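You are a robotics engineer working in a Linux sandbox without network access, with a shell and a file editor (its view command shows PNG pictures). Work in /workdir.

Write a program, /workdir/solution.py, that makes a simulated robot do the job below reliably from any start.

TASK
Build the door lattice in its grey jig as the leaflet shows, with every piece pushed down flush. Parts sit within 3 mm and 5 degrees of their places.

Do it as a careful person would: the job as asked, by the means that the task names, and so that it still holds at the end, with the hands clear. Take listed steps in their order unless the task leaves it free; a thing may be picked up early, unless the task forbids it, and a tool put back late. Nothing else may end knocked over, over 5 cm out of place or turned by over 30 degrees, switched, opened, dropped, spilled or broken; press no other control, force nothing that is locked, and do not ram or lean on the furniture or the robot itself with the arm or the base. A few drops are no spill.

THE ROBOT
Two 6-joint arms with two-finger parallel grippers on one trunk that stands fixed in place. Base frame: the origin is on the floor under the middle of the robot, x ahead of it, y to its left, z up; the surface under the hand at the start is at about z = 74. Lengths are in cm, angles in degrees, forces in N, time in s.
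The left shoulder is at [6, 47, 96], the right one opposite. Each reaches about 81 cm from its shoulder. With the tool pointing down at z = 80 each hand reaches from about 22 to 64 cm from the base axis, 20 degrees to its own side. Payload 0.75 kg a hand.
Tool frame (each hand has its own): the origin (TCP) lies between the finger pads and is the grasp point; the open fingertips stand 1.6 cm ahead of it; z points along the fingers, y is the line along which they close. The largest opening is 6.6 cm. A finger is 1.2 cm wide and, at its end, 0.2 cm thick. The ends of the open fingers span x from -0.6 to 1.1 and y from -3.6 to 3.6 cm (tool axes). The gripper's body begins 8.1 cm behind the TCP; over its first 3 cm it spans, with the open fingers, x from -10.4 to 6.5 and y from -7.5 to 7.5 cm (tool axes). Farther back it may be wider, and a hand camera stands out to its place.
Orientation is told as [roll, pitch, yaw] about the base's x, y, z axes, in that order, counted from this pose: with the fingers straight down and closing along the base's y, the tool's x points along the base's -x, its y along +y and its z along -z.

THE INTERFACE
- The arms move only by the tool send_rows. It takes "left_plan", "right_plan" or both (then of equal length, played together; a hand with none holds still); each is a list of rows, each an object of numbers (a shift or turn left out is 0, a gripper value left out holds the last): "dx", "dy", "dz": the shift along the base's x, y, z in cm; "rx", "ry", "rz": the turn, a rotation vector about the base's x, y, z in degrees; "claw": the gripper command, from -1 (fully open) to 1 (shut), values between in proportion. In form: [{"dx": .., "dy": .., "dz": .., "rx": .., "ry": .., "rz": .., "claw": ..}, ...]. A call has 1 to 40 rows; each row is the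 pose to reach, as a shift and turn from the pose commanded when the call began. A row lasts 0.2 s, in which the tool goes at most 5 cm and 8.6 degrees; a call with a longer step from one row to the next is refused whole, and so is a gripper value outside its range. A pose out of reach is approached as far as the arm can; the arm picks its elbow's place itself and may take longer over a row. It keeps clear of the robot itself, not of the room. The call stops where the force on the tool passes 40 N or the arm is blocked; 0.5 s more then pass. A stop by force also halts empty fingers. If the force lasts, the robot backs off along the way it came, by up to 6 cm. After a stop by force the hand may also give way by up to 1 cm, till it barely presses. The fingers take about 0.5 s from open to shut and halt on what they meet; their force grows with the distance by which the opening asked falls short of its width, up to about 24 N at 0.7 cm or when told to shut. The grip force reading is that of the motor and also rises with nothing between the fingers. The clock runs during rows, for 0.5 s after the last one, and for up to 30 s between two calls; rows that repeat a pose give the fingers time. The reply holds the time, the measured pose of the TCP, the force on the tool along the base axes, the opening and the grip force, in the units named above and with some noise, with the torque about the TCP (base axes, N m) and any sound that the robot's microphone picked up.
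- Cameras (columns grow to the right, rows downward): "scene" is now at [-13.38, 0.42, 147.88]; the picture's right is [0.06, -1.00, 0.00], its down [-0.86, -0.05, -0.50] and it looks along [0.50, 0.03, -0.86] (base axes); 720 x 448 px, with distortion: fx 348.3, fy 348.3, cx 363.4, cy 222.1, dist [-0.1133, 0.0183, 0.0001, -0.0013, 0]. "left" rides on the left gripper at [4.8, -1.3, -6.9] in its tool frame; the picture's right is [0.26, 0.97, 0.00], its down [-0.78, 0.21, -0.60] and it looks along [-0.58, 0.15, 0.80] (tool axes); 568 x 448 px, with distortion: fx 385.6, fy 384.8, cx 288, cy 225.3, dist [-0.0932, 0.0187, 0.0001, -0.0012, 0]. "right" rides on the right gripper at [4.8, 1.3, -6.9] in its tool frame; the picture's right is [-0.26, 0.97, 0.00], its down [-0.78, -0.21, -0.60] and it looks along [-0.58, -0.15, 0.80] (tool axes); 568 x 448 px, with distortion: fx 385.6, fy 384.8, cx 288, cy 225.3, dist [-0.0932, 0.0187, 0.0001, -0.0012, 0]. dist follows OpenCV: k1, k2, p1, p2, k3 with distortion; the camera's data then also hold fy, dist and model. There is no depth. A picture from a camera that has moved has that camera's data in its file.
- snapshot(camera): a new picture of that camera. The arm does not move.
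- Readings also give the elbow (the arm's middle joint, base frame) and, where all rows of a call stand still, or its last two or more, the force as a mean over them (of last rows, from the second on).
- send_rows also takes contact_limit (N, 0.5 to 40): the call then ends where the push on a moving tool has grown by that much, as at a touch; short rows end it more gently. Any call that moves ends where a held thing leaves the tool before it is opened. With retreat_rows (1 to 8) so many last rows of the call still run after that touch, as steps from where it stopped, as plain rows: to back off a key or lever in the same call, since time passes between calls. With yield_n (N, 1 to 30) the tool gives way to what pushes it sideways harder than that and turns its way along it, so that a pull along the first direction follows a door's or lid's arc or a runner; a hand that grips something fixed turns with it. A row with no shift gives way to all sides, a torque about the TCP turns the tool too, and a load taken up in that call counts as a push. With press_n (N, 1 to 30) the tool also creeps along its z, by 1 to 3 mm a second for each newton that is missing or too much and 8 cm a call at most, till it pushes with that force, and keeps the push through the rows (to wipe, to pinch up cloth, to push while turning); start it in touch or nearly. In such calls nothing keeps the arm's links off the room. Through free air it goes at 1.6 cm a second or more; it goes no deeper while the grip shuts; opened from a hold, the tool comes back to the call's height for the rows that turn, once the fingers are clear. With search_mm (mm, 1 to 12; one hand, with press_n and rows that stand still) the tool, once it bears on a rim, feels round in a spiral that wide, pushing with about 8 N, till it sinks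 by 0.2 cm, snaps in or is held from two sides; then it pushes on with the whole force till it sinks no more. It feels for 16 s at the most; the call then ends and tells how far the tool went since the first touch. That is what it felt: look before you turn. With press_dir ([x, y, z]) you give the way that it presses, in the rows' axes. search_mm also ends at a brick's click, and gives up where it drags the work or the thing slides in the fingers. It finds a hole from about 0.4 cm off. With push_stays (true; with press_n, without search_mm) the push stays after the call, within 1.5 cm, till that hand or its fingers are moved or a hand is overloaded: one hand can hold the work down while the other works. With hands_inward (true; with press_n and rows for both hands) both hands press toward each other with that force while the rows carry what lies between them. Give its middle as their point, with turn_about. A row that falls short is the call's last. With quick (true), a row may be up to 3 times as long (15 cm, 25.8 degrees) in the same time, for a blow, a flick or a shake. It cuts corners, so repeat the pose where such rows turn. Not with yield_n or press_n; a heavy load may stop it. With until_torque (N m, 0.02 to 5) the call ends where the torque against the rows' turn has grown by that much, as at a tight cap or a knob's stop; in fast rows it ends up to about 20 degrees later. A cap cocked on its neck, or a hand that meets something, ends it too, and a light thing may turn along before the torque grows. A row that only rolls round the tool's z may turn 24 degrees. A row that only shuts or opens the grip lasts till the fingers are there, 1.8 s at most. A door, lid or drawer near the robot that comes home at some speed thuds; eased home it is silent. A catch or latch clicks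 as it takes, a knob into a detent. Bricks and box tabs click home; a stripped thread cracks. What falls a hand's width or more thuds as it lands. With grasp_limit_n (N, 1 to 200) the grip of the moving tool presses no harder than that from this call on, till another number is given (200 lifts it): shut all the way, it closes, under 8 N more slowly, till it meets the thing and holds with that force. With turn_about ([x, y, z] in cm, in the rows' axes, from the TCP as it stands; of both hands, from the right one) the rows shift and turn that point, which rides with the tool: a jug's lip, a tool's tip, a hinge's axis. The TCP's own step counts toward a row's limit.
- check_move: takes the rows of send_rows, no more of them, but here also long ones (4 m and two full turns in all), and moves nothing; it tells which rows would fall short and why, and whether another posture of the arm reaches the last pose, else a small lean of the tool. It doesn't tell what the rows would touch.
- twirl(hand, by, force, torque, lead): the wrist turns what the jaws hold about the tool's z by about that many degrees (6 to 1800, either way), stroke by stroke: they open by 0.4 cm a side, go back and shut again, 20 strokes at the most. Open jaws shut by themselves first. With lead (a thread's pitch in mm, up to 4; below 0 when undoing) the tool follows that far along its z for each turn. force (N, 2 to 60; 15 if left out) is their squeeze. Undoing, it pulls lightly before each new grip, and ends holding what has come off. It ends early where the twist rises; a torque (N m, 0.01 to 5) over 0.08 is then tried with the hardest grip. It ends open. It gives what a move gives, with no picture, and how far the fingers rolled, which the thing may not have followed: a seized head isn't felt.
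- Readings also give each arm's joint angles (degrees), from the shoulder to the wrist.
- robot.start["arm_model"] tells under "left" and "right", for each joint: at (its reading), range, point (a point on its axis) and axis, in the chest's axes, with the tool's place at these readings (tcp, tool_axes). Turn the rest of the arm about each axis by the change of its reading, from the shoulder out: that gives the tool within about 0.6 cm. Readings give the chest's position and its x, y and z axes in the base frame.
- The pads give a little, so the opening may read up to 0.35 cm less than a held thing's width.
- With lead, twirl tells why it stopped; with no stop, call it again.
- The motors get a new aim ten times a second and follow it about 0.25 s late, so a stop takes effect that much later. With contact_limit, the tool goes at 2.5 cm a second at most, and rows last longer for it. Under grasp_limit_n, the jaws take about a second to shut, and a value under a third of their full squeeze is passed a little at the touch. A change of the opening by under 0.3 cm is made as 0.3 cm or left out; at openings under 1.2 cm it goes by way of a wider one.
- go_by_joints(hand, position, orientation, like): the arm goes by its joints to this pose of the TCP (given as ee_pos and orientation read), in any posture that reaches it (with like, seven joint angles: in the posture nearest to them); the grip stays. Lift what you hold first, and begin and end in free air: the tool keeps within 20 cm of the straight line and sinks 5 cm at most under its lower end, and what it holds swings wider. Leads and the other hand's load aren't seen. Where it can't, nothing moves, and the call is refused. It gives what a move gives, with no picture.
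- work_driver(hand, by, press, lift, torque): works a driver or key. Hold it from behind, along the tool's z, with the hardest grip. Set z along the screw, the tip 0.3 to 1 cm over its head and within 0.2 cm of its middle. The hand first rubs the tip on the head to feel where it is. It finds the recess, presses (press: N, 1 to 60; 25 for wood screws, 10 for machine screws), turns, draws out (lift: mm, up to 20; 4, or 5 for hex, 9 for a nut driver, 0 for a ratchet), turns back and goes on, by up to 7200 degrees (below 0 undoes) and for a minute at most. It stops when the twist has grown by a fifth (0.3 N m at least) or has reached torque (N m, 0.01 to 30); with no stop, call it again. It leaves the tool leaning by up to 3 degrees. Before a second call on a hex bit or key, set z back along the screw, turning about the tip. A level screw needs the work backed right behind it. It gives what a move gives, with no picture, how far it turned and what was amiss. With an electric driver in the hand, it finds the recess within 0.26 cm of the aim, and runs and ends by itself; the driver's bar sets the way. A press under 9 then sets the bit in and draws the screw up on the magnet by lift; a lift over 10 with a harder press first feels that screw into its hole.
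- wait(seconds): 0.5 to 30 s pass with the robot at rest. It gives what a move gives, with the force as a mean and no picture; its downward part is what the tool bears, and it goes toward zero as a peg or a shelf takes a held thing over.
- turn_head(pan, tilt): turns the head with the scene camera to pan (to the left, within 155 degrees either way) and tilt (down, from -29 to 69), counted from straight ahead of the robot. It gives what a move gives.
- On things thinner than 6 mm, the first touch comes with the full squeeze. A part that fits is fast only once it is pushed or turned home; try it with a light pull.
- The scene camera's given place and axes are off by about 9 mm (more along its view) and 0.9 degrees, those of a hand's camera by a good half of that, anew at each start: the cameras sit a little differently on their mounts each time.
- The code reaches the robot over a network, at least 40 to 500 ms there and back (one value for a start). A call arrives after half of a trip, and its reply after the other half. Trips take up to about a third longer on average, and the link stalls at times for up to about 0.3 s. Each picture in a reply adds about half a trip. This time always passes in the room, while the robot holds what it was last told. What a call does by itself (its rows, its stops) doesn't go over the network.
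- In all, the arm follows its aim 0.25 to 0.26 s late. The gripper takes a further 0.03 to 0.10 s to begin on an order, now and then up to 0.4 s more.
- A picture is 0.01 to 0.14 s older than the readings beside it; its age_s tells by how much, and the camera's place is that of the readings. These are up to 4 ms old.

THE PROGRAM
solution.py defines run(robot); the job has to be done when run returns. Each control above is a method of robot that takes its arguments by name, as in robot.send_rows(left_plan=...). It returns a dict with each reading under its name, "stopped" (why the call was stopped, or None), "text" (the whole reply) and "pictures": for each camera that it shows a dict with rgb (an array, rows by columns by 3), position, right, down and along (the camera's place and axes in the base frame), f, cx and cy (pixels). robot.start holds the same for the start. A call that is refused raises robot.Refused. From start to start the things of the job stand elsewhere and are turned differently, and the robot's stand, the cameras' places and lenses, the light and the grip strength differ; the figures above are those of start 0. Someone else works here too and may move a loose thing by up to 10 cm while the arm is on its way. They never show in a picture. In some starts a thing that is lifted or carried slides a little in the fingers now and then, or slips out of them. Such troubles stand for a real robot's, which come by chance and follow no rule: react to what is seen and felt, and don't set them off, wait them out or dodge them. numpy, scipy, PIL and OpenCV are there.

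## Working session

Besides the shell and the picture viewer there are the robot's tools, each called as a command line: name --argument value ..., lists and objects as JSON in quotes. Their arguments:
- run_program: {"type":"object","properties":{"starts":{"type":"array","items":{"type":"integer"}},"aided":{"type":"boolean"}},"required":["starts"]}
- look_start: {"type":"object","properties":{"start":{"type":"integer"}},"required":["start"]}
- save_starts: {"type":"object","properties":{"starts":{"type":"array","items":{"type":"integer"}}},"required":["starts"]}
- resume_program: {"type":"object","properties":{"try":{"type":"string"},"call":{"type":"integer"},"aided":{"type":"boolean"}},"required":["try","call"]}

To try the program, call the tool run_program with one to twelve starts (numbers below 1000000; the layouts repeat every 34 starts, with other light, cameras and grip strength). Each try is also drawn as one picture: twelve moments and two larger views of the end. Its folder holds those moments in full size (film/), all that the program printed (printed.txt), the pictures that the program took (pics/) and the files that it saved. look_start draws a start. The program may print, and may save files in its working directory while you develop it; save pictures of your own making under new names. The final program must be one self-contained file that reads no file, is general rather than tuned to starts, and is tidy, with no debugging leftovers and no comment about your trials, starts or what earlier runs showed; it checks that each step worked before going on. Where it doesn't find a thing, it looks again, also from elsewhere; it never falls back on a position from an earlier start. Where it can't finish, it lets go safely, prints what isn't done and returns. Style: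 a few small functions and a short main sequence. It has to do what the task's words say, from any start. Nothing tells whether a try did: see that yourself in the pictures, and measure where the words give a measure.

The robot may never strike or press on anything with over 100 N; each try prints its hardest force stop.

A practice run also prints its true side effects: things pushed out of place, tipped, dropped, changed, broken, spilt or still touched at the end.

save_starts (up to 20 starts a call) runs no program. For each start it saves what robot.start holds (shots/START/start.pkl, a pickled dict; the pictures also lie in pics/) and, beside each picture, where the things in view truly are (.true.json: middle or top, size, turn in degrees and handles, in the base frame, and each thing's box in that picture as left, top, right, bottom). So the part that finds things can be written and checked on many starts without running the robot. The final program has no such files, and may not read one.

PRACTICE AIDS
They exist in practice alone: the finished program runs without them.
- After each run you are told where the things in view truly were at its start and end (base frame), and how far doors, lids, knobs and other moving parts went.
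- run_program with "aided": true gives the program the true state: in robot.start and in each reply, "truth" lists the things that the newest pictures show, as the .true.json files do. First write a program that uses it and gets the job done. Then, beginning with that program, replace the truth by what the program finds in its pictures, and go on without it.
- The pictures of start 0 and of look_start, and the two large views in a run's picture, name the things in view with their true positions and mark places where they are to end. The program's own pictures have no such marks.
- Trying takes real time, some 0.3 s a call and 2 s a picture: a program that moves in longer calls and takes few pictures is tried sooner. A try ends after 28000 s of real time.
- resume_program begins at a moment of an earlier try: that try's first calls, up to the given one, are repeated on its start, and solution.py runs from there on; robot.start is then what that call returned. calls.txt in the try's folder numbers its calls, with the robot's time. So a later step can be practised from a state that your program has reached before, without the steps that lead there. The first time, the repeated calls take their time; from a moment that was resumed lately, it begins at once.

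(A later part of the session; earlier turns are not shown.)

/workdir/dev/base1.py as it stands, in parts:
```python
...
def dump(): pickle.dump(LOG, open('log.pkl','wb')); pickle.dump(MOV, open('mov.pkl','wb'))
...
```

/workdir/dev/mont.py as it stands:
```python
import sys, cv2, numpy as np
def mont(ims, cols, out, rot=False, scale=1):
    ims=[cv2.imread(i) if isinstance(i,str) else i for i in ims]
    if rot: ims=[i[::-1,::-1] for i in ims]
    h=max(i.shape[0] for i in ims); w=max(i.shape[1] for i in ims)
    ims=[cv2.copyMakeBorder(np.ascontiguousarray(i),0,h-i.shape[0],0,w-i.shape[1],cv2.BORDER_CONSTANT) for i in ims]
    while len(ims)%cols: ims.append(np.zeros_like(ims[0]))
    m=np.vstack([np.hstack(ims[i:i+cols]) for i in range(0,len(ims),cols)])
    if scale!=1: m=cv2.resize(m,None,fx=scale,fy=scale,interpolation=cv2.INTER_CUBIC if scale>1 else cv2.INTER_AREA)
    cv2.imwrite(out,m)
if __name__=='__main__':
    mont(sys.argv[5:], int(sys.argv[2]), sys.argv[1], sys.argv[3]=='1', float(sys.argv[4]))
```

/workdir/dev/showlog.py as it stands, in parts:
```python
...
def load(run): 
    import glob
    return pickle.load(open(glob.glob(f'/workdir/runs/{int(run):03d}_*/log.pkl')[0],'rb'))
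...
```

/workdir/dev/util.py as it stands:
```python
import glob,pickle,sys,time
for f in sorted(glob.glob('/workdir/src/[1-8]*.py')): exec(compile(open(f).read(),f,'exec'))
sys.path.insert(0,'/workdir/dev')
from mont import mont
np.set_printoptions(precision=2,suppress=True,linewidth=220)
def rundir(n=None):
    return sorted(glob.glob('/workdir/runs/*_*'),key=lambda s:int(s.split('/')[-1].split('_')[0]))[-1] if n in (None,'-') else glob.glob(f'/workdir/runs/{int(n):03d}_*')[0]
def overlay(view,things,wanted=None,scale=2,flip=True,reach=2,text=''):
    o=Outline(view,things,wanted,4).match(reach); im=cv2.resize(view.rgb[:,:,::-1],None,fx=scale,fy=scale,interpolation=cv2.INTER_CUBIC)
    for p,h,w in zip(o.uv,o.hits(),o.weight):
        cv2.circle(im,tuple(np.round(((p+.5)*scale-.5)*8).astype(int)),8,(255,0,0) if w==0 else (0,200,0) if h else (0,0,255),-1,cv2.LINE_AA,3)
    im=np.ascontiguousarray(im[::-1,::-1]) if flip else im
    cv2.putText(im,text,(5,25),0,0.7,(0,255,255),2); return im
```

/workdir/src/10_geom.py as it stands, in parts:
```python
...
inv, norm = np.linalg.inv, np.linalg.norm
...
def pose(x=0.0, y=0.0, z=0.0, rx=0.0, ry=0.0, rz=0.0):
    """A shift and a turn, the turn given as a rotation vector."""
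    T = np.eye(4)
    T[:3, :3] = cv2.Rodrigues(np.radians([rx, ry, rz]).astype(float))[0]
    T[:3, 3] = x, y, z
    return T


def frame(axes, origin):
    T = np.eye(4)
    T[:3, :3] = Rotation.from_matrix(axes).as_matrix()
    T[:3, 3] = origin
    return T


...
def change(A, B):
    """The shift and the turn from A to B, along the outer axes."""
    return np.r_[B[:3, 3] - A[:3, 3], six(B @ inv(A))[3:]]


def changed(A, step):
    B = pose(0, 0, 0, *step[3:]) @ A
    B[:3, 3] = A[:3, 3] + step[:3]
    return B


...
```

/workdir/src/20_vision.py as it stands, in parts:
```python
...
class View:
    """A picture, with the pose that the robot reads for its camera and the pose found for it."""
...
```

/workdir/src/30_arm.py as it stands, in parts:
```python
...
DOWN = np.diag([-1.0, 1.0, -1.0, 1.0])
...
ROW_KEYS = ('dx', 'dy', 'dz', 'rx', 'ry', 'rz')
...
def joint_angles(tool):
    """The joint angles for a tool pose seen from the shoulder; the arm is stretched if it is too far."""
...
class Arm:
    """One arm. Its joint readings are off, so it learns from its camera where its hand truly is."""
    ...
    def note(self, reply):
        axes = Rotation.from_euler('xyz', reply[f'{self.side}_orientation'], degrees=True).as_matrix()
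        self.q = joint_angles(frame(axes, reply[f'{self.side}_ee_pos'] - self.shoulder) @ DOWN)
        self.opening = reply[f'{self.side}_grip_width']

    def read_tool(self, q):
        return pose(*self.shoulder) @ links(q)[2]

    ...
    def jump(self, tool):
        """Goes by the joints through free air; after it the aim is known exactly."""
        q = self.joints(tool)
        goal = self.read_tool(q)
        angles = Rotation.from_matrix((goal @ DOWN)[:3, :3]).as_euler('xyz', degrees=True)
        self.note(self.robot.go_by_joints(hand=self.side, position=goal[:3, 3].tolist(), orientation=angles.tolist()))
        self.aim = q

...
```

run_program --starts '[2,3,4,5,6,7,8,9]'

```text
start 2: the program ran to its end; ended at 200 s after 134 calls; force stops 0; side effects: none; picture: runs/010_start2/film.png
truly, at the start (base frame, cm): 
truly, at the end (base frame, cm): 
 [-0.33  0.61  0.49 -0.03  0.11 -0.57]
      0.98 [-0.08  0.07  0.93  0.05 -0.01  0.93] [-0.27  0.64  1.16 -0.33  0.01 -0.09]
      0.83 [0.05 0.08 0.95 0.09 0.05 1.04] [-0.24  0.52  0.45  0.07 -0.1   0.32]
      0.68 [-0.    0.08  0.83 -0.14  0.15  0.76] [-0.08  0.45  0.24 -0.5   0.16  0.5 ]
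      0.53 [-0.08  0.1   0.47 -0.23  0.18  0.47] [ 0.47  0.43  0.42 -0.53 -0.05  0.09]
      0.38 [-0.06 -0.06  0.28 -0.03 -0.08  0.15] [ 0.34  0.66  0.83 -0.56  0.35  0.09]
      0.23 [ 0.1  -0.01  0.27  0.21 -0.08  0.27] [ 0.3   0.72  0.04 -0.88  0.51  0.91]
      0.08 [0.03 0.17 0.17 0.01 0.18 0.31] [-0.23  1.94  0.02 -0.41  0.31  0.52]
      0 [-0.07  0.02 -0.07 -0.11  0.04 -0.01] [-0.24  0.65  0.35  0.24  0.12 -0.59]
      0 [-0.11 -0.05 -0.01 -0.16 -0.02 -0.13] [-0.21  0.59  0.92 -0.15  0.24 -0.34]
      0 [ 0.16 -0.03  0.01  0.22 -0.07  0.06] [-0.21  0.64  0.84 -0.72  0.04  0.64]
      0 [-0.    0.09  0.02 -0.05  0.12  0.09] [-0.21  1.97  0.25 -0.24  0.01  0.21]
      0 [ 0.02 -0.01  0.03  0.09 -0.05 -0.01] [-0.16  1.94  0.23 -0.54  0.14  0.14]
[ 0.06  1.29  0.55 -0.46  0.05  0.25] [0.31 0.65 0.32 0.07 0.12 0.17]
[ 31.73  29.1   99.86 -19.57  37.08  42.88]
      1.41 [-0.14 -0.04  1.43 -0.14 -0.13  1.37] [ 0.34  0.46  1.13 -0.1  -0.03  0.55]
      1.26 [0.16 0.07 1.38 0.16 0.13 1.41] [ 0.23  0.49  0.79  0.01  0.23 -0.  ]
      1.11 [0.18 0.12 1.26 0.18 0.2  1.41] [-0.23  0.4   0.02  0.    0.04 -0.34]
      0.96 [-0.26 -0.12  0.82 -0.26 -0.13  0.72] [-0.18  0.29  0.57 -0.12 -0.07 -0.13]
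      0.81 [-0.15 -0.06  0.75 -0.15 -0.08  0.58] [-0.2   0.36  0.95  0.19  0.29 -0.39]
      0.66 [0.14 0.16 0.75 0.14 0.12 0.81] [-0.19  0.39  0.21  0.41  0.05 -0.4 ]
      0.51 [ 0.06  0.01  0.59  0.06 -0.03  0.65] [-0.19  0.31  0.2   0.25  0.08 -0.19]
      0.36 [-0.06  0.15  0.4  -0.07  0.18  0.3 ] [-0.17  0.31  0.1   0.38  0.15 -0.36]
      0.21 [-0.01 -0.01  0.23 -0.01  0.04  0.29] [-0.14  0.19  0.29  0.29 -0.07 -0.46]
      0.06 [-0.2  -0.15 -0.12 -0.2  -0.14 -0.33] [-0.16  0.38  0.95  0.42  0.1  -0.68]
      0 [ 0.13 -0.01  0.16  0.13  0.05  0.31] [-0.18  1.65  0.95  0.1   0.07 -0.63]
      0 [-0.02  0.05  0.12 -0.02  0.02  0.14] [-0.19  0.08  0.4   0.3  -0.2  -0.27]
      0 [-0.12 -0.09 -0.2  -0.12 -0.12 -0.37] [-0.13  0.44  0.81  0.18  0.29 -0.5 ]
      0 [0.18 0.06 0.11 0.18 0.04 0.33] [-0.13  1.55  0.4  -0.15 -0.07 -0.12]
      0 [ 0.02  0.05  0.11  0.02 -0.08  0.12] [-0.14  0.23  0.83 -0.02 -0.08  0.29]
[0.07 0.89 0.61 0.01 0.02 0.03] [0.3  0.64 0.22 0.07 0.12 0.24]

start 3: the program ran to its end; ended at 210 s after 123 calls; force stops 0; side effects: none; picture: runs/010_start3/film.png
truly, at the start (base frame, cm): 
truly, at the end (base frame, cm): 
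29.92  44.23  76.75  32.04  31.32 -53.6 ]
      1.05 [0.12 0.01 1.07 0.01 0.07 1.08] [ 0.16  0.67  0.91 -0.03  0.2  -0.17]
      0.9 [0.07 0.05 0.9  0.08 0.05 0.95] [ 0.17  0.74 -0.03  0.04  0.07 -0.47]
      0.75 [-0.12 -0.03  0.66 -0.05 -0.07  0.63] [ 0.15  0.71  0.22  0.24  0.06 -0.04]
      0.6 [-0.04 -0.06  0.65 -0.1  -0.03  0.63] [ 0.14  0.55  1.15  0.24  0.12 -0.23]
      0.45 [ 0.12 -0.03  0.59  0.16 -0.05  0.69] [ 0.12  0.37  1.27  0.02 -0.27 -0.29]
      0.3 [-0.06  0.01  0.34 -0.13  0.05  0.19] [ 0.17  0.48  0.9  -0.49  0.18  0.27]
      0.15 [-0.01  0.03  0.16 -0.03  0.04  0.22] [ 0.1   0.5   0.15  0.05  0.28 -0.15]
      0.0 [ 0.11 -0.01 -0.04  0.27 -0.1  -0.06] [ 0.15  0.63  0.72 -0.42  0.03  0.38]
      0 [-0.05 -0.03 -0.08 -0.06 -0.03 -0.23] [ 0.14  2.27 -0.18 -0.74  0.31  0.86]
      0 [-0.07 -0.03 -0.12 -0.14  0.01 -0.14] [ 0.12  2.29  0.   -0.44  0.36  0.39]
      0 [-0.08 -0.11 -0.08 -0.08 -0.11 -0.19] [ 0.11  2.24  0.92 -0.52  0.13  0.24]
      0 [0.02 0.04 0.04 0.02 0.04 0.14] [ 0.1   0.59  1.02 -0.21 -0.06  0.16]
      0 [0.04 0.05 0.05 0.04 0.05 0.15] [ 0.1   0.55  1.06  0.08 -0.06 -0.33]
[-0.04  1.38  0.58 -0.11  0.14 -0.05] [0.26 0.83 0.48 0.16 0.18 0.26]
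[ 31.31  27.82 102.24 -19.2   34.01  45.42]
      1.3 [ 0.02  0.04  1.2   0.02 -0.12  1.19] [-0.29  0.72  0.04 -0.04 -0.09  0.2 ]
      1.15 [-0.07  0.07  1.16 -0.07  0.17  1.16] [-0.14  0.71  0.06 -0.07  0.35  0.35]
      1.0 [-0.02  0.01  1.1  -0.02  0.04  1.09] [ 0.24  0.58  0.04  0.03  0.48 -0.11]
      0.85 [-0.03 -0.01  0.85 -0.03  0.06  0.8 ] [ 0.2   0.58  0.06  0.29  0.46 -0.5 ]
      0.7 [ 0.07  0.01  0.81  0.07 -0.03  0.89] [ 0.19  0.46  0.02  0.12  0.47 -0.27]
      0.55 [ 0.05  0.08  0.58  0.05 -0.01  0.61] [ 0.19  0.46 -0.02 -0.16  0.37  0.48]
      0.4 [-0.04 -0.02  0.38 -0.04 -0.03  0.34] [ 0.2   0.48 -0.03  0.2   0.5   0.44]
      0.25 [ 0.06 -0.    0.27  0.06  0.09  0.39] [ 0.16  0.36  0.17  0.08  0.05 -0.33]
      0.1 [-0.08  0.04  0.12 -0.08 -0.1  -0.01] [ 0.17  0.4   0.93  0.15  0.22 -0.26]
      0 [ 0.02  0.07 -0.06  0.02 -0.   -0.03] [ 0.16  0.45  0.19  0.29 -0.   -0.04]
      0 [ 0.16 -0.01  0.3   0.16  0.14  0.42] [0.15 1.9  0.74 0.16 0.14 0.11]
      0 [ 0.05  0.04 -0.06  0.05  0.11 -0.02] [ 0.12  0.44  0.12  0.14  0.   -0.4 ]
      0 [-0.07 -0.02  0.04 -0.07 -0.12 -0.  ] [ 0.14  1.87  0.16  0.14  0.08 -0.13]
      0 [ 0.02 -0.01  0.06  0.02  0.    0.09] [0.13 0.31 0.83 0.2  0.19 0.15]
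[-0.03  1.08  0.5   0.15  0.09 -0.01] [0.26 0.76 0.33 0.07 0.12 0.17]

start 4: the program crashed; ended at 105 s after 72 calls; force stops 0; side effects: none; picture: runs/010_start4/film.png
truly, at the start (base frame, cm): 
truly, at the end (base frame, cm): 
]
      0 [-0.18  0.11 -0.12 -0.25  0.07 -0.25] [ 0.12  0.41  1.4  -0.09 -0.18  0.42]
      0 [ 0.07 -0.09 -0.02  0.13 -0.06 -0.07] [ 0.14  0.83  0.56  0.06  0.63 -0.09]
      0 [ 0.24 -0.02  0.03  0.29  0.01  0.15] [ 0.17  2.43  0.05  0.42  0.18 -0.42]
[-0.04  1.62  0.36  0.24  0.04 -0.22] [0.24 0.8  0.29 0.15 0.18 0.2 ]
[-38.22  33.19  92.23  20.32  40.26 -49.88]
      1.5 [-0.03 -0.    1.55 -0.03  0.12  1.52] [-0.32  0.77  0.05  0.06  0.03 -0.69]
      1.35 [-0.03  0.04  1.49 -0.03 -0.03  1.55] [-0.32  0.48  0.3   0.09  0.15 -0.52]
      1.2 [ 0.01  0.03  1.28  0.01 -0.01  1.3 ] [-0.24  0.34  0.85 -0.06  0.05  0.19]
      1.05 [-0.01  0.02  0.95 -0.01  0.06  0.93] [-0.25  0.48  0.33  0.06  0.1  -0.01]
      0.9 [ 0.02 -0.03  0.8   0.02 -0.08  0.78] [-0.24  0.63  0.26 -0.05 -0.02 -0.34]
      0.75 [0.09 0.02 0.76 0.09 0.02 0.82] [-0.23  0.67  0.16  0.21  0.05 -0.1 ]
      0.6 [ 0.05 -0.02  0.74  0.05  0.05  0.76] [-0.24  0.54 -0.    0.47  0.3  -0.56]
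      0.45 [0.02 0.01 0.51 0.02 0.03 0.53] [-0.2   0.43  0.1   0.16  0.19 -0.55]
      0.3 [-0.01 -0.    0.25 -0.01 -0.18  0.2 ] [-0.16  0.54  0.04 -0.12  0.13  0.11]
      0.15 [-0.13  0.05  0.11 -0.13 -0.01  0.01] [-0.19  0.5   0.2   0.01  0.21  0.12]
      0.0 [ 0.02 -0.05 -0.04  0.02  0.1  -0.01] [-0.17  0.52  0.86  0.04  0.   -0.33]
      0 [-0.03  0.02  0.23 -0.03  0.    0.13] [-0.14  2.14  0.63  0.06  0.35 -0.15]
      0 [ 0.12 -0.06  0.06  0.12 -0.11  0.13] [ 0.27  0.46  0.01 -0.18  0.19  0.24]
      0 [-0.13 -0.03 -0.01 -0.13  0.02 -0.11] [ 0.23  2.11  0.13 -0.23  0.25  0.24]
      0 [-0.09  0.08 -0.16 -0.09  0.03 -0.21] [ 0.22  0.54  0.84 -0.21 -0.08  0.29]
      0 [ 0.06 -0.02  0.22  0.06  0.01  0.29] [ 0.22  1.91  0.74 -0.05  0.11  0.19]
[ 0.    1.2   0.45 -0.14  0.19 -0.03] [0.26 0.74 0.3  0.09 0.12 0.23]
Traceback (most recent call last):
  File "solution.py", line 707, in run
    try: main(Spy(robot))
         ~~~~^^^^^^^^^^^^
  File "solution.py", line 718, in main
    calibrate(a, things)
    ~~~~~~~~~^^^^^^^^^^^
  File "solution.py", line 678, in calibrate
    find_fingers(arm)
    ~~~~~~~~~~~~^^^^^
  File "solution.py", line 666, in find_fingers
    raise Trouble(f'the {arm.side} camera does not show its fingers')
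<run_path>.Trouble: the right camera does not show its fingers

start 5: the program ran to its end; ended at 188 s after 127 calls; force stops 0; side effects: none; picture: runs/010_start5/film.png
truly, at the start (base frame, cm): 
truly, at the end (base frame, cm): 
86  43.26  78.75  31.82  28.23 -55.26]
      1.01 [-0.09 -0.12  0.96 -0.02 -0.16  0.85] [ 0.22  0.47  0.16 -0.5  -0.23  0.72]
      0.86 [ 0.06 -0.02  0.78 -0.02  0.03  0.78] [ 0.19  0.61  0.89 -0.43  0.16  0.31]
      0.71 [-0.    0.06  0.72 -0.01  0.07  0.8 ] [ 0.17  0.61 -0.1   0.02  0.18 -0.56]
      0.56 [-0.06 -0.11  0.52 -0.06 -0.11  0.39] [ 0.19  0.56 -0.   -0.4   0.25 -0.09]
      0.41 [-0.07  0.01  0.32 -0.07  0.01  0.32] [ 0.17  0.62  0.96 -0.03  0.29  0.2 ]
      0.26 [0.   0.03 0.25 0.   0.03 0.25] [0.15 0.7  0.8  0.06 0.47 0.26]
      0.11 [ 0.04 -0.09  0.07 -0.14  0.01  0.01] [ 0.11  0.73 -0.17 -0.32  0.61 -0.2 ]
      0 [-0.14  0.01 -0.25  0.08 -0.12 -0.22] [-0.3   0.77  0.33  0.08 -0.07 -0.14]
      0 [-0.15 -0.02 -0.01 -0.19  0.   -0.13] [-0.24  2.21  1.02 -0.14  0.    0.36]
      0 [0.08 0.02 0.11 0.01 0.06 0.17] [ 0.33  0.58  1.04 -0.3  -0.05  0.13]
      0 [ 0.04 -0.03  0.04  0.03 -0.02  0.05] [ 0.24  0.61  0.19 -0.22 -0.02 -0.32]
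      0 [ 0.01  0.02  0.03  0.    0.02 -0.01] [ 0.2   0.71  0.7  -0.38  0.31 -0.14]
[ 0.02  1.46  0.42 -0.23  0.27 -0.09] [0.31 0.76 0.31 0.14 0.12 0.22]
[ 32.38  26.99 103.81 -20.93  31.07  45.8 ]
      1.36 [-0.02  0.13  1.32 -0.03 -0.03  1.26] [-0.35  0.76  0.09  0.48 -0.01 -0.3 ]
      1.21 [0.14 0.12 1.34 0.14 0.25 1.47] [-0.32  0.68 -0.04  0.42  0.11 -0.13]
      1.06 [ 0.02 -0.07  1.2   0.02 -0.    1.26] [-0.32  0.46  0.06  0.18 -0.02 -0.44]
      0.91 [-0.12  0.09  0.86 -0.12 -0.05  0.77] [-0.31  0.48  0.81  0.19  0.15 -0.36]
      0.76 [ 0.01  0.04  0.78  0.01 -0.01  0.85] [-0.19  0.44  0.85 -0.06  0.12  0.15]
      0.61 [-0.04 -0.03  0.62 -0.04 -0.04  0.57] [-0.28  0.37  0.94  0.37 -0.15  0.03]
      0.46 [0.08 0.03 0.44 0.08 0.22 0.56] [-0.26  0.38  0.21  0.17 -0.31 -0.48]
      0.31 [-0.13 -0.08  0.28 -0.13 -0.06  0.16] [-0.2   0.41  0.97  0.16  0.   -0.51]
      0.16 [0.1  0.05 0.21 0.1  0.03 0.21] [-0.26  0.47  0.72  0.4   0.17 -0.68]
      0.01 [ 0.13  0.02  0.03  0.13 -0.06  0.21] [-0.19  0.46  0.14 -0.37 -0.03  0.17]
      0 [-0.08  0.02 -0.02 -0.08 -0.05 -0.1 ] [-0.2   0.45  0.81 -0.03 -0.18  0.28]
      0 [-0.1   0.02 -0.06 -0.1  -0.02 -0.18] [-0.18  0.54  0.78  0.28  0.22  0.18]
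      0 [ 0.02 -0.01  0.09  0.02  0.07  0.09] [0.37 2.08 0.01 0.16 0.48 0.15]
      0 [ 0.15  0.03 -0.02  0.15  0.    0.1 ] [ 0.25  0.45  0.07  0.18 -0.05 -0.01]
      0 [-0.06 -0.11  0.14 -0.06 -0.09  0.06] [ 0.23  1.93  0.    0.03  0.29 -0.01]
[ 0.02  1.17  0.37  0.12  0.2  -0.06] [0.35 0.77 0.36 0.1  0.12 0.17]

start 6: the program ran to its end; ended at 177 s after 123 calls; force stops 0; side effects: none; picture: runs/010_start6/film.png
truly, at the start (base frame, cm): 
truly, at the end (base frame, cm): 
.12 0.27]
[ 31.47  45.92  73.41  25.04  35.08 -51.47]
      0.8 [-0.04 -0.07  0.64 -0.15 -0.01  0.55] [ 0.3   0.7   0.95 -0.12  0.09 -0.07]
      0.65 [ 0.17  0.03  0.74  0.31 -0.05  0.88] [ 0.26  0.68  0.87 -0.07 -0.11 -0.18]
      0.5 [-0.11 -0.12  0.49 -0.22 -0.06  0.36] [ 0.2   0.59  0.21 -0.22  0.24 -0.04]
      0.35 [-0.03 -0.09  0.25  0.05 -0.14  0.22] [-0.4   0.68  0.23  0.06  0.45 -0.29]
      0.2 [ 0.05  0.01  0.28  0.15 -0.04  0.34] [-0.41  0.62  0.2   0.18  0.35  0.28]
      0.05 [ 0.05  0.05  0.09 -0.05  0.11  0.16] [-0.33  0.55  0.31  0.03  0.05 -0.14]
      0 [ 0.   -0.02 -0.03  0.05 -0.05 -0.1 ] [-0.29  0.62  0.15 -0.21  0.38  0.07]
      0 [ 0.07 -0.01 -0.01  0.11 -0.03  0.01] [-0.26  2.11  0.17 -0.4   0.1   0.34]
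      0 [-0.03  0.03  0.07 -0.14  0.09  0.09] [ 0.29  0.53  0.91 -0.15  0.1  -0.09]
      0 [0.22 0.02 0.03 0.24 0.01 0.17] [ 0.21  0.67  0.67  0.18  0.01 -0.58]
      0 [-0.16 -0.03 -0.12 -0.07 -0.09 -0.2 ] [ 0.17  2.16  0.29  0.04  0.1  -0.22]
[-0.06  1.41  0.61  0.11  0.13 -0.1 ] [0.35 0.74 0.33 0.09 0.12 0.17]
[ 32.62  28.99 100.16 -22.6   36.66  43.62]
      1.57 [0.08 0.04 1.79 0.08 0.11 1.77] [ 0.31  2.1  -0.16  0.2   0.55 -0.35]
      1.42 [ 0.12 -0.03  1.48  0.11 -0.11  1.73] [ 0.23  0.36  0.33 -0.19 -0.19  0.1 ]
      1.27 [-0.09 -0.05  1.21 -0.09 -0.05  1.19] [ 0.23  0.32  1.21 -0.17 -0.29  0.24]
      1.12 [0.16 0.15 1.18 0.16 0.04 1.19] [0.26 0.55 0.65 0.08 0.35 0.04]
      0.97 [0.24 0.12 1.23 0.24 0.18 1.42] [ 0.23  1.89 -0.06  0.11  0.18 -0.14]
      0.82 [-0.01 -0.05  0.78 -0.01 -0.16  0.76] [ 0.23  0.52 -0.04 -0.1   0.32  0.37]
      0.67 [0.01 0.04 0.76 0.01 0.16 0.76] [ 0.22  0.44 -0.11  0.07  0.34  0.05]
      0.52 [0.01 0.03 0.55 0.01 0.2  0.52] [ 0.16  0.43 -0.15  0.58  0.26 -0.88]
      0.37 [ 0.   -0.05  0.18  0.   -0.18  0.21] [-0.32  0.68 -0.14 -0.16  0.27  0.09]
      0.22 [-0.08  0.1   0.19 -0.08  0.09  0.1 ] [-0.24  0.75  0.5   0.17  0.39  0.17]
      0.07 [-0.11 -0.07 -0.06 -0.11  0.02 -0.05] [ 0.34  0.6   0.24  0.05 -0.12 -0.18]
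      0 [-0.17 -0.23 -0.02 -0.17 -0.32 -0.18] [ 0.23  0.51  0.84 -0.03  0.1  -0.16]
      0 [-0.06 -0.18 -0.02 -0.06 -0.25 -0.06] [ 0.21  0.49  0.93 -0.46  0.44  0.58]
      0 [0.   0.16 0.07 0.   0.18 0.1 ] [-0.19  0.46  0.83 -0.31  0.4   0.6 ]
      0 [0.19 0.13 0.09 0.19 0.4  0.3 ] [ 0.42  0.4   0.22 -0.1  -0.15  0.11]
      0 [-0.02 -0.05  0.04 -0.02 -0.18 -0.05] [ 0.19  0.31  0.28  0.5  -0.   -0.47]
[ 0.11  1.09  0.53 -0.22  0.2  -0.19] [0.3  0.77 0.3  0.13 0.2  0.26]

start 7: the program ran to its end; ended at 191 s after 127 calls; force stops 0; side effects: none; picture: runs/010_start7/film.png
truly, at the start (base frame, cm): 
truly, at the end (base frame, cm): 
8  0.36  0.09  0.08 -0.04]
      0.99 [-0.1  -0.02  0.87 -0.1  -0.02  0.78] [-0.33  0.64  0.9  -0.11  0.11  0.2 ]
      0.84 [-0.05  0.05  0.77 -0.08  0.07  0.83] [-0.27  0.6   0.53  0.22 -0.21 -0.26]
      0.69 [-0.19  0.04  0.76 -0.18  0.03  0.59] [ 0.37  0.57  0.77 -0.28  0.36  0.28]
      0.54 [ 0.14 -0.02  0.7   0.2  -0.05  0.73] [ 0.33  0.53  0.14 -0.58  0.39  0.71]
      0.39 [ 0.17  0.    0.52  0.21 -0.02  0.62] [ 0.31  0.46  0.12 -0.64  0.07  0.67]
      0.24 [-0.03 -0.04  0.15 -0.11  0.    0.13] [ 0.29  0.5   0.25 -0.46 -0.11  0.25]
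      0.09 [-0.07 -0.   -0.   -0.09  0.01  0.02] [ 0.19  0.57  0.87  0.17  0.3  -0.58]
      0 [-0.05 -0.13 -0.02 -0.05 -0.13 -0.15] [ 0.16  0.51  0.9  -0.38  0.14 -0.12]
      0 [ 0.15 -0.03  0.02  0.16 -0.03  0.13] [-0.46  2.08  0.14  0.08  0.29 -0.19]
      0 [-0.16  0.01 -0.11 -0.11 -0.02 -0.19] [-0.35  2.07  0.33 -0.08  0.09  0.  ]
      0 [ 0.06  0.06 -0.03 -0.06  0.13  0.07] [-0.35  2.14  0.33  0.46  0.12 -0.65]
      0 [-0.11  0.01 -0.06 -0.2   0.06 -0.16] [-0.24  2.13  0.39  0.16  0.08 -0.6 ]
[-0.01  1.35  0.61  0.04  0.16 -0.46] [0.35 0.79 0.3  0.14 0.12 0.17]
[ 30.45  27.91 101.82 -15.92  34.15  44.5 ]
      1.36 [ 0.14  0.1   1.31  0.14 -0.05  1.45] [ 0.31  0.66  0.3  -0.42 -0.38  0.44]
      1.21 [-0.07 -0.15  1.21 -0.07 -0.25  1.15] [ 0.23  0.58  0.42 -0.5  -0.12  0.57]
      1.06 [-0.03  0.06  1.15 -0.03 -0.05  1.1 ] [ 0.25  0.53  0.32 -0.23  0.5   0.64]
      0.91 [0.13 0.07 0.99 0.13 0.13 1.12] [ 0.25  0.48  0.37  0.02  0.18 -0.33]
      0.76 [ 0.04  0.1   0.84  0.04 -0.18  0.91] [ 0.25  0.36  0.42 -0.33 -0.26  0.46]
      0.61 [ 0.08 -0.05  0.59  0.08  0.12  0.63] [ 0.24  0.47  0.32 -0.2   0.13  0.56]
      0.46 [0.04 0.05 0.43 0.03 0.28 0.44] [ 0.2   0.52  0.38  0.01 -0.13 -0.57]
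      0.31 [-0.1   0.    0.33 -0.1  -0.03  0.22] [ 0.22  0.5   0.36  0.29  0.17 -0.62]
      0.16 [-0.03  0.03  0.27 -0.03 -0.08  0.2 ] [ 0.24  0.43  0.21  0.46  0.53 -0.53]
      0.01 [0.1  0.11 0.06 0.1  0.09 0.11] [ 0.19  0.44  0.12  0.74  0.28 -0.68]
      0 [-0.07 -0.08 -0.09 -0.07 -0.2  -0.08] [ 0.22  0.42  0.37  0.25 -0.29  0.  ]
      0 [-0.09 -0.14 -0.02 -0.09 -0.1  -0.18] [0.17 0.51 0.81 0.1  0.23 0.13]
      0 [0.26 0.13 0.25 0.26 0.1  0.5 ] [ 0.15  1.86  0.21 -0.09  0.09  0.11]
      0 [-0.1  -0.04  0.   -0.1   0.05 -0.07] [-0.34  0.38  0.26  0.49  0.13 -0.03]
      0 [-0.01 -0.03 -0.09 -0.01  0.05 -0.  ] [-0.2   0.44  0.93 -0.19  0.13  0.23]
[ 0.01  1.16  0.59 -0.09  0.08  0.22] [0.35 0.73 0.33 0.07 0.12 0.17]

start 8: the program ran to its end; ended at 220 s after 123 calls; force stops 0; side effects: none; picture: runs/010_start8/film.png
truly, at the start (base frame, cm): 
truly, at the end (base frame, cm): 
-0.02  0.95] [ 0.14  0.41  0.32 -0.29  0.12 -0.25]
      0.86 [-0.05 -0.04  0.71 -0.04 -0.05  0.6 ] [ 0.13  0.6   0.96 -0.46  0.31  0.49]
      0.71 [0.06 0.1  0.73 0.   0.13 0.91] [ 0.12  2.06  0.37  0.27 -0.02 -0.35]
      0.56 [-0.02 -0.08  0.7   0.02 -0.1   0.63] [ 0.14  0.35  1.09 -0.32 -0.15  0.03]
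      0.41 [ 0.01 -0.1   0.29  0.06 -0.13  0.14] [ 0.13  0.54  0.9  -0.88  0.23  0.82]
      0.26 [0.1  0.08 0.34 0.15 0.06 0.43] [ 0.11  0.61  0.08 -0.64  0.23  0.78]
      0.11 [0.07 0.04 0.14 0.1  0.02 0.27] [ 0.1   0.46  0.24 -0.27 -0.14  0.42]
      0 [-0.19 -0.16 -0.3  -0.27 -0.11 -0.53] [-0.46  0.7   0.28 -0.19  0.44 -0.16]
      0 [-0.02  0.07 -0.1  -0.1   0.12 -0.13] [-0.37  2.26  0.76 -0.37  0.43  0.33]
      0 [0.11 0.14 0.17 0.03 0.18 0.3 ] [-0.33  2.21  0.03  0.06  0.4  -0.58]
      0 [ 0.   -0.03  0.03  0.09 -0.08  0.16] [-0.35  1.97  0.56  0.47 -0.22 -0.88]
      0 [-0.25 -0.05 -0.01 -0.18 -0.09 -0.16] [-0.34  0.57  1.11  0.27  0.08 -0.24]
[-0.11  1.38  0.81  0.04  0.02 -0.  ] [0.34 0.79 0.28 0.25 0.12 0.3 ]
[ 31.94  28.07 101.53 -19.42  34.31  44.65]
      1.53 [0.12 0.16 1.95 0.12 0.23 2.02] [ 0.35  1.88  0.05 -0.04  0.46 -0.01]
      1.38 [0.16 0.06 1.49 0.16 0.15 1.69] [ 0.34  0.35  0.15  0.15  0.03 -0.4 ]
      1.23 [-0.07  0.04  1.18 -0.07 -0.06  1.13] [ 0.3   0.35  0.28  0.17 -0.19 -0.33]
      1.08 [ 0.11 -0.05  1.05  0.11  0.07  1.17] [ 0.32  0.41  1.   -0.23 -0.04  0.11]
      0.93 [ 0.06  0.06  0.97  0.06 -0.11  1.01] [ 0.26  0.38  0.23 -0.08 -0.12  0.05]
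      0.78 [-0.03 -0.01  0.76 -0.04 -0.1   0.64] [ 0.26  0.53 -0.01  0.05  0.45  0.32]
      0.63 [0.08 0.04 0.75 0.08 0.05 0.79] [ 0.26  0.45 -0.14  0.07  0.5  -0.14]
      0.48 [ 0.05 -0.01  0.56  0.05  0.02  0.6 ] [ 0.26  0.39 -0.17 -0.05  0.55 -0.16]
      0.33 [ 0.05 -0.04  0.27  0.05 -0.01  0.36] [ 0.26  0.44 -0.07 -0.4   0.28  0.08]
      0.18 [-0.17 -0.03  0.16 -0.17 -0.08 -0.03] [0.24 0.46 0.86 0.31 0.29 0.05]
      0.03 [ 0.02 -0.01 -0.04  0.02  0.09  0.01] [ 0.21  0.48  0.06  0.24  0.1  -0.33]
      0 [-0.07  0.04 -0.02 -0.08 -0.09 -0.14] [ 0.21  0.54  0.82  0.46  0.24 -0.27]
      0 [0.09 0.09 0.05 0.09 0.21 0.1 ] [ 0.19  1.9  -0.1   0.73  0.21 -0.35]
      0 [ 0.12 -0.11  0.15  0.12  0.06  0.28] [ 0.18  1.72 -0.12  0.19  0.11 -0.67]
      0 [-0.03  0.05  0.01 -0.03  0.04  0.09] [ 0.19  0.3   0.21  0.16 -0.15 -0.47]
      0 [-0.1  -0.18 -0.19 -0.1  -0.22 -0.31] [ 0.16  0.54  0.94 -0.02  0.03  0.08]
[-0.04  1.22  0.56  0.04  0.06 -0.19] [0.38 0.7  0.37 0.07 0.12 0.24]

start 9: the program crashed; ended at 15 s after 11 calls; force stops 0; side effects: none; picture: runs/010_start9/film.png
truly, at the start (base frame, cm): 
truly, at the end (base frame, cm): 
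[56.72 -2.22 76.1   0.    0.   -0.26]
Traceback (most recent call last):
  File "solution.py", line 707, in run
    try: main(Spy(robot))
         ~~~~^^^^^^^^^^^^
  File "solution.py", line 718, in main
    calibrate(a, things)
    ~~~~~~~~~^^^^^^^^^^^
  File "solution.py", line 678, in calibrate
    find_fingers(arm)
    ~~~~~~~~~~~~^^^^^
  File "solution.py", line 666, in find_fingers
    raise Trouble(f'the {arm.side} camera does not show its fingers')
<run_path>.Trouble: the left camera does not show its fingers
```

```bash
cd /workdir && grep -h -A0 "JIG" runs/010_*/printed.txt; grep -h survey runs/010_start[235]/printed.txt | awk '{printf "%s ", $2} END {print ""}'; cat > dev/a8.py <<'EOF'
exec(open('/workdir/dev/util.py').read())
class R: pass
LOG,MOV,KEEP,start=pickle.load(open('runs/009_start0/log.pkl','rb'))
r=R(); r.start=start; a=Arm(r,'left')
for m in MOV[4:14]:
    a.note(m['r']); print(m['n'],m['r']['clock'],m['r']['left_ee_pos'],m['r']['left_orientation'],m['r']['left_joint angles'],a.q)
for l in LOG[1:8]:
    v=View(l['pic']); print(l['n'],l['pic']['position'],l['pic']['along'],joint_angles(pose(*-a.shoulder) @ v.read @ inv(a.given_camera)))
EOF
python3 dev/a8.py
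```

```text
JIG [54.66 -3.97 76.08] [-0.13 -0.31  0.58 -2.57  1.86  0.56  0.01 -0.01 -0.08 -0.03  1.93 -0.77  0.02 -0.16  0.06  0.01  0.   -0.03  0.28  0.41  0.01]
--
JIG [57.37 -3.59 75.98] [-1.56 -0.09  0.34  2.3  -1.86  0.82 -0.01  0.06  0.02  0.03 -0.78 -1.14  0.12  0.01 -0.   -0.02 -0.02 -0.   -0.   -0.56  0.02]
--
JIG [56.82 -2.47 76.34] [ 0.69  0.04 -0.59 -0.36  0.75 -3.81 -0.01  0.05  0.08 -0.08  0.    1.89 -0.24 -0.06  0.14  0.01 -0.02  0.01 -0.51  0.1  -0.08]
--
JIG [55.89 -2.4  76.25] [ 0.76  0.12 -0.66 -0.21  0.68  0.56 -0.01 -0.    0.02 -0.06  0.93  1.83 -0.15  0.18  0.17 -0.01  0.04 -0.02 -0.32  0.21  0.01]
--
JIG [55.41 -4.02 76.12] [-0.58  0.12 -0.23 -1.44  0.22 -0.75 -0.01  0.1  -0.11 -0.02  2.62  0.08 -0.02 -0.04  0.03 -0.02 -0.02 -0.03  0.15 -0.19 -0.02]
--
JIG [57.42 -2.49 75.94] [ 0.34 -0.04  0.17  0.66 -2.16  0.04 -0.    0.01  0.15 -0.03 -2.27  1.13  0.16 -0.04  0.09  0.03 -0.04  0.01  0.15 -0.45  0.  ]
--
JIG [54.86 -2.34 76.28] [ 0.4  -0.34  0.09  1.04  2.63  1.44 -0.    0.02  0.05 -0.03  0.29  0.98 -0.18  0.23  0.21  0.01  0.02 -0.02  0.04  0.2   0.04]
--
JIG [56.43 -3.27 76.17] [ 0.23 -0.   -0.37 -1.32 -0.53 -2.39 -0.01  0.1   0.24 -0.1   2.01 -0.9  -0.07 -0.22  0.31  0.03  0.04 -0.05 -0.1   0.21 -0.06]
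--
JIG [57.2  -2.75 76.23] [-1.68  0.06 -0.76  4.94 -0.83  0.46 -0.02  0.08  0.11 -0.05  1.24 -1.42 -0.13  0.21  0.18 -0.02  0.05  0.01  0.07 -0.37  0.01]
--
JIG [56.46 -2.34 76.1 ] [ 0.13  0.21 -0.3   1.68  1.32 -0.91  0.   -0.    0.2  -0.07 -1.2  -0.04 -0.   -0.08  0.12  0.01 -0.02 -0.01 -0.38 -0.04 -0.02]
--
JIG [55.97 -2.79 75.96] [ 0.99  0.32  0.22 -2.18 -0.22  0.18 -0.01  0.09 -0.13 -0.12 -0.7   0.42  0.14 -0.21 -0.26  0.04  0.03 -0.   -0.13  0.09  0.  ]
--
JIG [57.   -2.56 76.24] [ 0.43  0.31 -0.66  0.14  0.08  1.49 -0.    0.04  0.    0.    0.15 -1.3  -0.14 -0.02  0.   -0.02 -0.02 -0.04 -0.02 -0.59  0.04]
--
JIG [55.94 -2.42 76.04] [-0.18  0.34 -0.13  1.96  0.23 -0.24 -0.02  0.04 -0.25 -0.15  1.21 -1.44  0.06 -0.13 -0.28  0.03  0.02  0.02  0.07 -0.23 -0.01]
0.92 0.97 0.98 0.93 0.93 0.92 0.91 0.85 0.67 0.96 0.98 0.83 0.84 0.99 0.79 0.81 0.72 0.97 0.99 0.98 0.85 0.9 0.85 0.81 0.81 0.95 0.93 0.82 0.84 0.97 0.74 0.77 0.34 0.27 0.33 0.89 0.86 0.91 0.88 0.86 0.85 0.96 0.99 0.84 0.81 0.99 0.79 0.84 
6 11.9 [49.29, 3.47, 89.65] [0.5, -7.8, -35.4] [45.8, 60.1, 0.0, 23.0, -1.9, 89.4, 10.3] [-45.77  60.1   22.91   1.89  89.4  -10.3 ]
8 14.3 [49.3, 3.46, 89.54] [0.6, -7.9, -35.6] [45.8, 60.0, 0.0, 23.3, -1.9, 89.1, 10.1] [-45.8   59.83  23.65   1.99  88.84 -10.15]
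10 16.8 [49.29, 3.46, 89.54] [0.6, -7.9, -35.8] [45.8, 60.0, 0.0, 23.3, -1.9, 89.1, 9.9] [-45.8   59.75  23.81   1.96  88.76  -9.95]
12 19.2 [49.29, 3.46, 89.55] [0.6, -7.9, -35.8] [45.8, 60.0, 0.0, 23.4, -1.9, 89.1, 9.9] [-45.8   59.76  23.77   1.96  88.79  -9.95]
14 21.7 [49.28, 3.46, 89.57] [0.6, -7.9, -35.8] [45.8, 59.9, 0.0, 23.4, -1.9, 89.1, 9.9] [-45.81  59.72  23.82   1.96  88.78  -9.96]
16 24.1 [49.28, 3.45, 89.58] [0.6, -7.9, -35.8] [45.8, 59.9, 0.0, 23.4, -1.9, 89.1, 9.9] [-45.82  59.79  23.66   1.96  88.87  -9.96]
18 26.5 [49.27, 3.43, 89.6] [0.6, -7.9, -35.8] [45.8, 59.9, 0.0, 23.4, -1.9, 89.1, 9.9] [-45.84  59.88  23.45   1.96  88.99  -9.98]
20 28.8 [49.27, 3.43, 89.61] [0.6, -7.9, -35.8] [45.8, 59.9, 0.0, 23.4, -2.0, 89.1, 9.9] [-45.84  59.89  23.41   1.96  89.02  -9.98]
21 30.7 [49.44, -0.29, 84.05] [-9.3, -13.7, -7.8] [47.9, 58.8, 0.0, 37.4, -1.6, 67.4, 39.4] [-47.91  58.75  37.49   1.68  67.33 -39.41]
23 33.4 [59.07, 3.93, 82.12] [0.2, -33.5, -40.3] [38.9, 57.5, 0.0, 48.5, 0.8, 40.5, -1.8] [-38.89  57.49  48.62  -0.89  40.4    1.85]
7 [43.9   5.69 95.89] [ 0.65 -0.26 -0.71] [-45.79  59.65  23.82   1.97  88.88 -10.32]
9 [43.92  5.68 95.8 ] [ 0.65 -0.27 -0.71] [-45.8   59.74  23.8    1.99  88.78 -10.13]
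11 [43.9   5.71 95.8 ] [ 0.65 -0.27 -0.71] [-45.81  59.47  24.33   1.99  88.5   -9.95]
13 [43.9   5.71 95.81] [ 0.65 -0.27 -0.71] [-45.81  59.47  24.32   1.99  88.5   -9.95]
15 [43.89  5.71 95.82] [ 0.65 -0.27 -0.71] [-45.82  59.4   24.44   2.    88.44  -9.95]
17 [43.89  5.71 95.84] [ 0.65 -0.27 -0.71] [-45.82  59.4   24.39   2.    88.48  -9.95]
19 [43.88  5.7  95.85] [ 0.65 -0.27 -0.71] [-45.84  59.38  24.41   2.01  88.46  -9.96]
```

```bash
cd /workdir && cat > dev/a10.py <<'EOF'
exec(open('/workdir/dev/util.py').read())
class R: pass
def fused(a,r):
    s=a.side; j=np.delete(r[s+'_joint angles'],2)*np.array([-a.sign,1,1,-a.sign,1,-a.sign])
    T=frame(Rotation.from_euler('xyz', r[s+'_orientation'], degrees=True).as_matrix(), r[s+'_ee_pos'])@DOWN
    return least_squares(lambda q: np.r_[change(a.read_tool(q),T)/([.007]*3+[.03]*3),(q-j)/.03],j,max_nfev=3).x
data=[]
for d in sorted(glob.glob('runs/010_*')):
    LOG,MOV,KEEP,start=pickle.load(open(d+'/log.pkl','rb'))
    r=R(); r.start=start
    for side in ('left','right'):
        a=Arm(r,side); seq=[]; A=None; prev=None
        for m in MOV:
            kw=m['kw']
            if m['name']=='go_by_joints' and kw['hand']==side:
                A=frame(Rotation.from_euler('xyz',kw['orientation'],degrees=True).as_matrix(),kw['position'])@DOWN
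            rows=kw.get(side+'_plan')
            if rows:
                J=lambda T: joint_angles(pose(*-a.shoulder)@T)
                Ts=[changed(A,np.array([row[k] for k in ROW_KEYS])) for row in rows]
                seq.append(dict(t0=prev['clock'],t1=m['r']['clock'],q0=fused(a,prev),q1=fused(a,m['r']),aims=np.array([J(A)]+[J(T) for T in Ts])))
                A=Ts[-1]
            if 'clock' in m['r']: prev=m['r']
        if len(seq)>30: data.append((d,side,seq))
pickle.dump(data,open('tmp/a10.pkl','wb'))
d,side,seq=data[0]
for s in seq[12:50]: print(round(s['t1']-s['t0'],1),len(s['aims'])-1,'daim',s['aims'][-1]-s['aims'][0],'dq',s['q1']-s['q0'],'q-aim',s['q1']-s['aims'][-1])
EOF
python3 dev/a10.py
```

```text
1.4 3 daim [-0.   -1.63  0.38  0.47 -0.98  0.83] dq [ 0.03  0.12  0.19  0.46 -0.81 -0.  ] q-aim [-0.3   2.32  0.17  0.1   0.07 -0.5 ]
1.5 3 daim [-0.   -0.17  0.24 -0.43  0.37  0.13] dq [-0.   -0.5   1.03 -0.18 -0.37  0.33] q-aim [-0.3   1.99  0.96  0.35 -0.67 -0.3 ]
1.4 3 daim [ 0.    1.88 -1.38 -0.16  0.25 -0.89] dq [ 0.07  0.64 -1.6  -0.45  0.91 -0.11] q-aim [-0.23  0.75  0.75  0.05 -0.01  0.48]
1.3 3 daim [-0.    0.13  0.81  0.16 -0.74  0.8 ] dq [ 0.    0.13  0.47  0.02 -1.1  -0.06] q-aim [-0.23  0.74  0.42 -0.09 -0.37 -0.38]
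1.3 3 daim [0.   0.   0.32 0.06 0.38 0.05] dq [ 0.03  0.06  0.2  -0.02  0.61  0.04] q-aim [-0.2   0.8   0.3  -0.17 -0.15 -0.4 ]
1.3 3 daim [ 0.    0.15  0.06  0.02 -0.52  0.12] dq [ 0.02  0.11  0.1   0.29 -0.02  0.32] q-aim [-0.18  0.77  0.34  0.1   0.36 -0.19]
1.3 3 daim [-0.    0.17 -0.73 -0.42 -0.27 -0.86] dq [-0.    0.23 -0.49 -0.35 -0.18 -0.36] q-aim [-0.19  0.83  0.59  0.16  0.45  0.31]
1.4 3 daim [ 0.   -1.41  0.82  0.17 -0.27  0.71] dq [ 0.01  0.01 -0.   -0.13 -0.24  0.07] q-aim [-0.18  2.25 -0.24 -0.14  0.49 -0.34]
1.3 3 daim [ 0.   -0.07  0.29  0.13  0.63  0.1 ] dq [-0.01 -0.01  0.61  0.42  0.09  0.4 ] q-aim [-0.19  2.31  0.08  0.16 -0.04 -0.03]
1.3 3 daim [-0.   -0.05 -0.72 -0.32  0.03 -0.76] dq [ 0.03 -0.04 -0.44 -0.32  0.61 -0.49] q-aim [-0.16  2.31  0.36  0.17  0.54  0.24]
1.4 3 daim [-0.55 -0.26  0.94  0.43 -1.15  0.39] dq [-0.02 -0.25  0.73  0.11 -1.47  0.01] q-aim [ 0.37  2.32  0.16 -0.15  0.21 -0.15]
2.3 8 daim [ 10.86  -5.34  18.07 -19.97 -37.95  -4.88] dq [ 10.36  -7.31  18.49 -19.68 -38.13  -4.89] q-aim [-0.13  0.35  0.58  0.14  0.03 -0.16]
1.3 3 daim [-0.66 -0.25 -0.5   0.45  0.52 -0.59] dq [-0.32  0.12  0.01  0.28  0.13 -0.51] q-aim [ 0.21  0.71  1.09 -0.04 -0.36 -0.08]
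1.3 3 daim [ 0.7   0.29 -0.33 -0.39  0.19  0.63] dq [ 0.23  0.19 -0.36 -0.6   0.48  1.08] q-aim [-0.26  0.62  1.06 -0.25 -0.08  0.36]
1.3 3 daim [-0.    0.35 -0.21  0.11 -0.48 -0.49] dq [ 0.03  0.41 -0.6   0.92 -0.09 -1.1 ] q-aim [-0.23  0.67  0.67  0.57  0.32 -0.24]
1.4 3 daim [-0.    0.11  0.9  -0.87 -0.15  0.96] dq [ 0.01  0.13  0.38 -1.12 -0.29  1.02] q-aim [-0.22  0.7   0.14  0.32  0.17 -0.19]
1.3 3 daim [ 0.    0.16 -0.52 -0.11  0.44 -0.31] dq [ 0.01 -0.    0.07 -0.3  -0.03  0.01] q-aim [-0.2   0.53  0.74  0.13 -0.29  0.14]
1.3 3 daim [-0.58  0.19  0.7   0.66 -0.78 -0.23] dq [-0.06  0.22  0.4   0.29 -0.51 -0.13] q-aim [ 0.32  0.56  0.43 -0.23 -0.02  0.24]
1.3 3 daim [-0.    0.18 -0.72 -0.41  0.51  0.67] dq [-0.13  0.25 -0.14  0.12  0.42  0.1 ] q-aim [ 0.2   0.64  1.01  0.3  -0.12 -0.34]
1.4 3 daim [ 0.   -1.57  0.66  0.67 -1.    0.07] dq [ 0.    0.01 -0.08  0.87 -0.63  0.21] q-aim [ 0.2   2.22  0.27  0.49  0.26 -0.2 ]
1.3 3 daim [ 0.    1.68  0.21 -0.91 -0.3  -0.47] dq [ 0.01 -0.01  0.37 -1.26 -0.35  0.12] q-aim [0.2  0.53 0.42 0.14 0.21 0.39]
1.3 3 daim [ 0.    0.23 -0.72  0.26 -0.16 -0.  ] dq [-0.02  0.49 -0.53  0.1   0.35 -0.19] q-aim [ 0.19  0.79  0.61 -0.02  0.72  0.2 ]
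1.3 3 daim [ 0.   -1.63  0.79  0.21 -0.53  0.57] dq [-0.02 -0.13  0.6   0.07 -1.17  0.17] q-aim [ 0.17  2.29  0.42 -0.15  0.08 -0.2 ]
1.4 3 daim [-0.   -0.03 -0.5   0.16  0.73  0.04] dq [ 0.01 -0.14  0.11  0.03  0.62  0.23] q-aim [ 0.18  2.18  1.02 -0.28 -0.03 -0.01]
1.3 3 daim [ 0.    1.57 -0.21  0.06 -0.36 -0.6 ] dq [-0.    0.03 -0.2   0.84 -0.22 -0.73] q-aim [ 0.18  0.64  1.03  0.5   0.11 -0.14]
1.4 3 daim [-0.    0.09 -0.09 -0.69  0.35  0.68] dq [-0.    0.16 -0.41 -0.58  0.6   0.3 ] q-aim [ 0.17  0.71  0.71  0.61  0.37 -0.52]
1.4 3 daim [ 0.   -1.56  0.78 -0.14 -0.61  0.27] dq [-0.02  0.01 -0.04 -0.36 -0.55  0.44] q-aim [ 0.16  2.29 -0.11  0.38  0.43 -0.35]
3.2 12 daim [ -2.03 -16.9   27.36  44.31   8.16 -93.28] dq [ -2.49 -18.62  27.56  43.78   7.53 -92.62] q-aim [-0.3   0.57  0.09 -0.15 -0.21  0.31]
1.4 3 daim [-0.    0.11 -0.75  0.16  0.31 -0.13] dq [ 0.15  0.28 -0.26 -0.2   0.35  0.06] q-aim [-0.14  0.74  0.58 -0.51 -0.17  0.5 ]
1.4 3 daim [ 0.    0.03  0.97  0.32 -0.72 -0.11] dq [ 0.04  0.02  0.31  0.34 -0.25 -0.17] q-aim [-0.11  0.73 -0.08 -0.49  0.3   0.45]
1.3 3 daim [-0.    0.15  0.09  0.   -0.26  0.  ] dq [ 0.    0.01  0.45  0.49 -0.44 -0.3 ] q-aim [-0.1   0.59  0.29 -0.    0.11  0.14]
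1.3 3 daim [ 0.    0.28 -0.69 -0.43 -0.1   0.4 ] dq [ 0.    0.12 -0.06 -0.2   0.04  0.03] q-aim [-0.1   0.42  0.91  0.23  0.26 -0.23]
1.4 3 daim [-0.56  0.42 -0.3   0.85  0.   -0.84] dq [-0.17  0.54 -0.57  0.17 -0.1  -0.24] q-aim [ 0.29  0.55  0.64 -0.45  0.16  0.37]
1.3 3 daim [ 0.    0.12  0.6   0.25  0.33 -0.17] dq [-0.06  0.16 -0.01  0.7   0.3  -0.48] q-aim [ 0.23  0.59  0.03 -0.01  0.13  0.05]
1.3 3 daim [ 0.    0.15  0.19 -0.52 -0.6   0.  ] dq [-0.03  0.15  0.22 -0.18 -0.48 -0.18] q-aim [ 0.21  0.59  0.06  0.34  0.25 -0.13]
1.4 3 daim [ 0.    0.18  0.    0.59 -0.   -0.  ] dq [-0.01  0.04  0.09 -0.11 -0.08  0.07] q-aim [ 0.2   0.45  0.15 -0.36  0.17 -0.05]
1.3 3 daim [ 0.58  0.13  0.21 -0.   -0.48  0.32] dq [ 0.17  0.07  0.17 -0.08 -0.54  0.51] q-aim [-0.22  0.4   0.11 -0.44  0.12  0.14]
1.3 3 daim [ 0.    0.02  0.    0.    0.25 -0.55] dq [ 0.02  0.09  0.13 -0.01 -0.09 -0.11] q-aim [-0.2   0.46  0.24 -0.44 -0.22  0.58]
```

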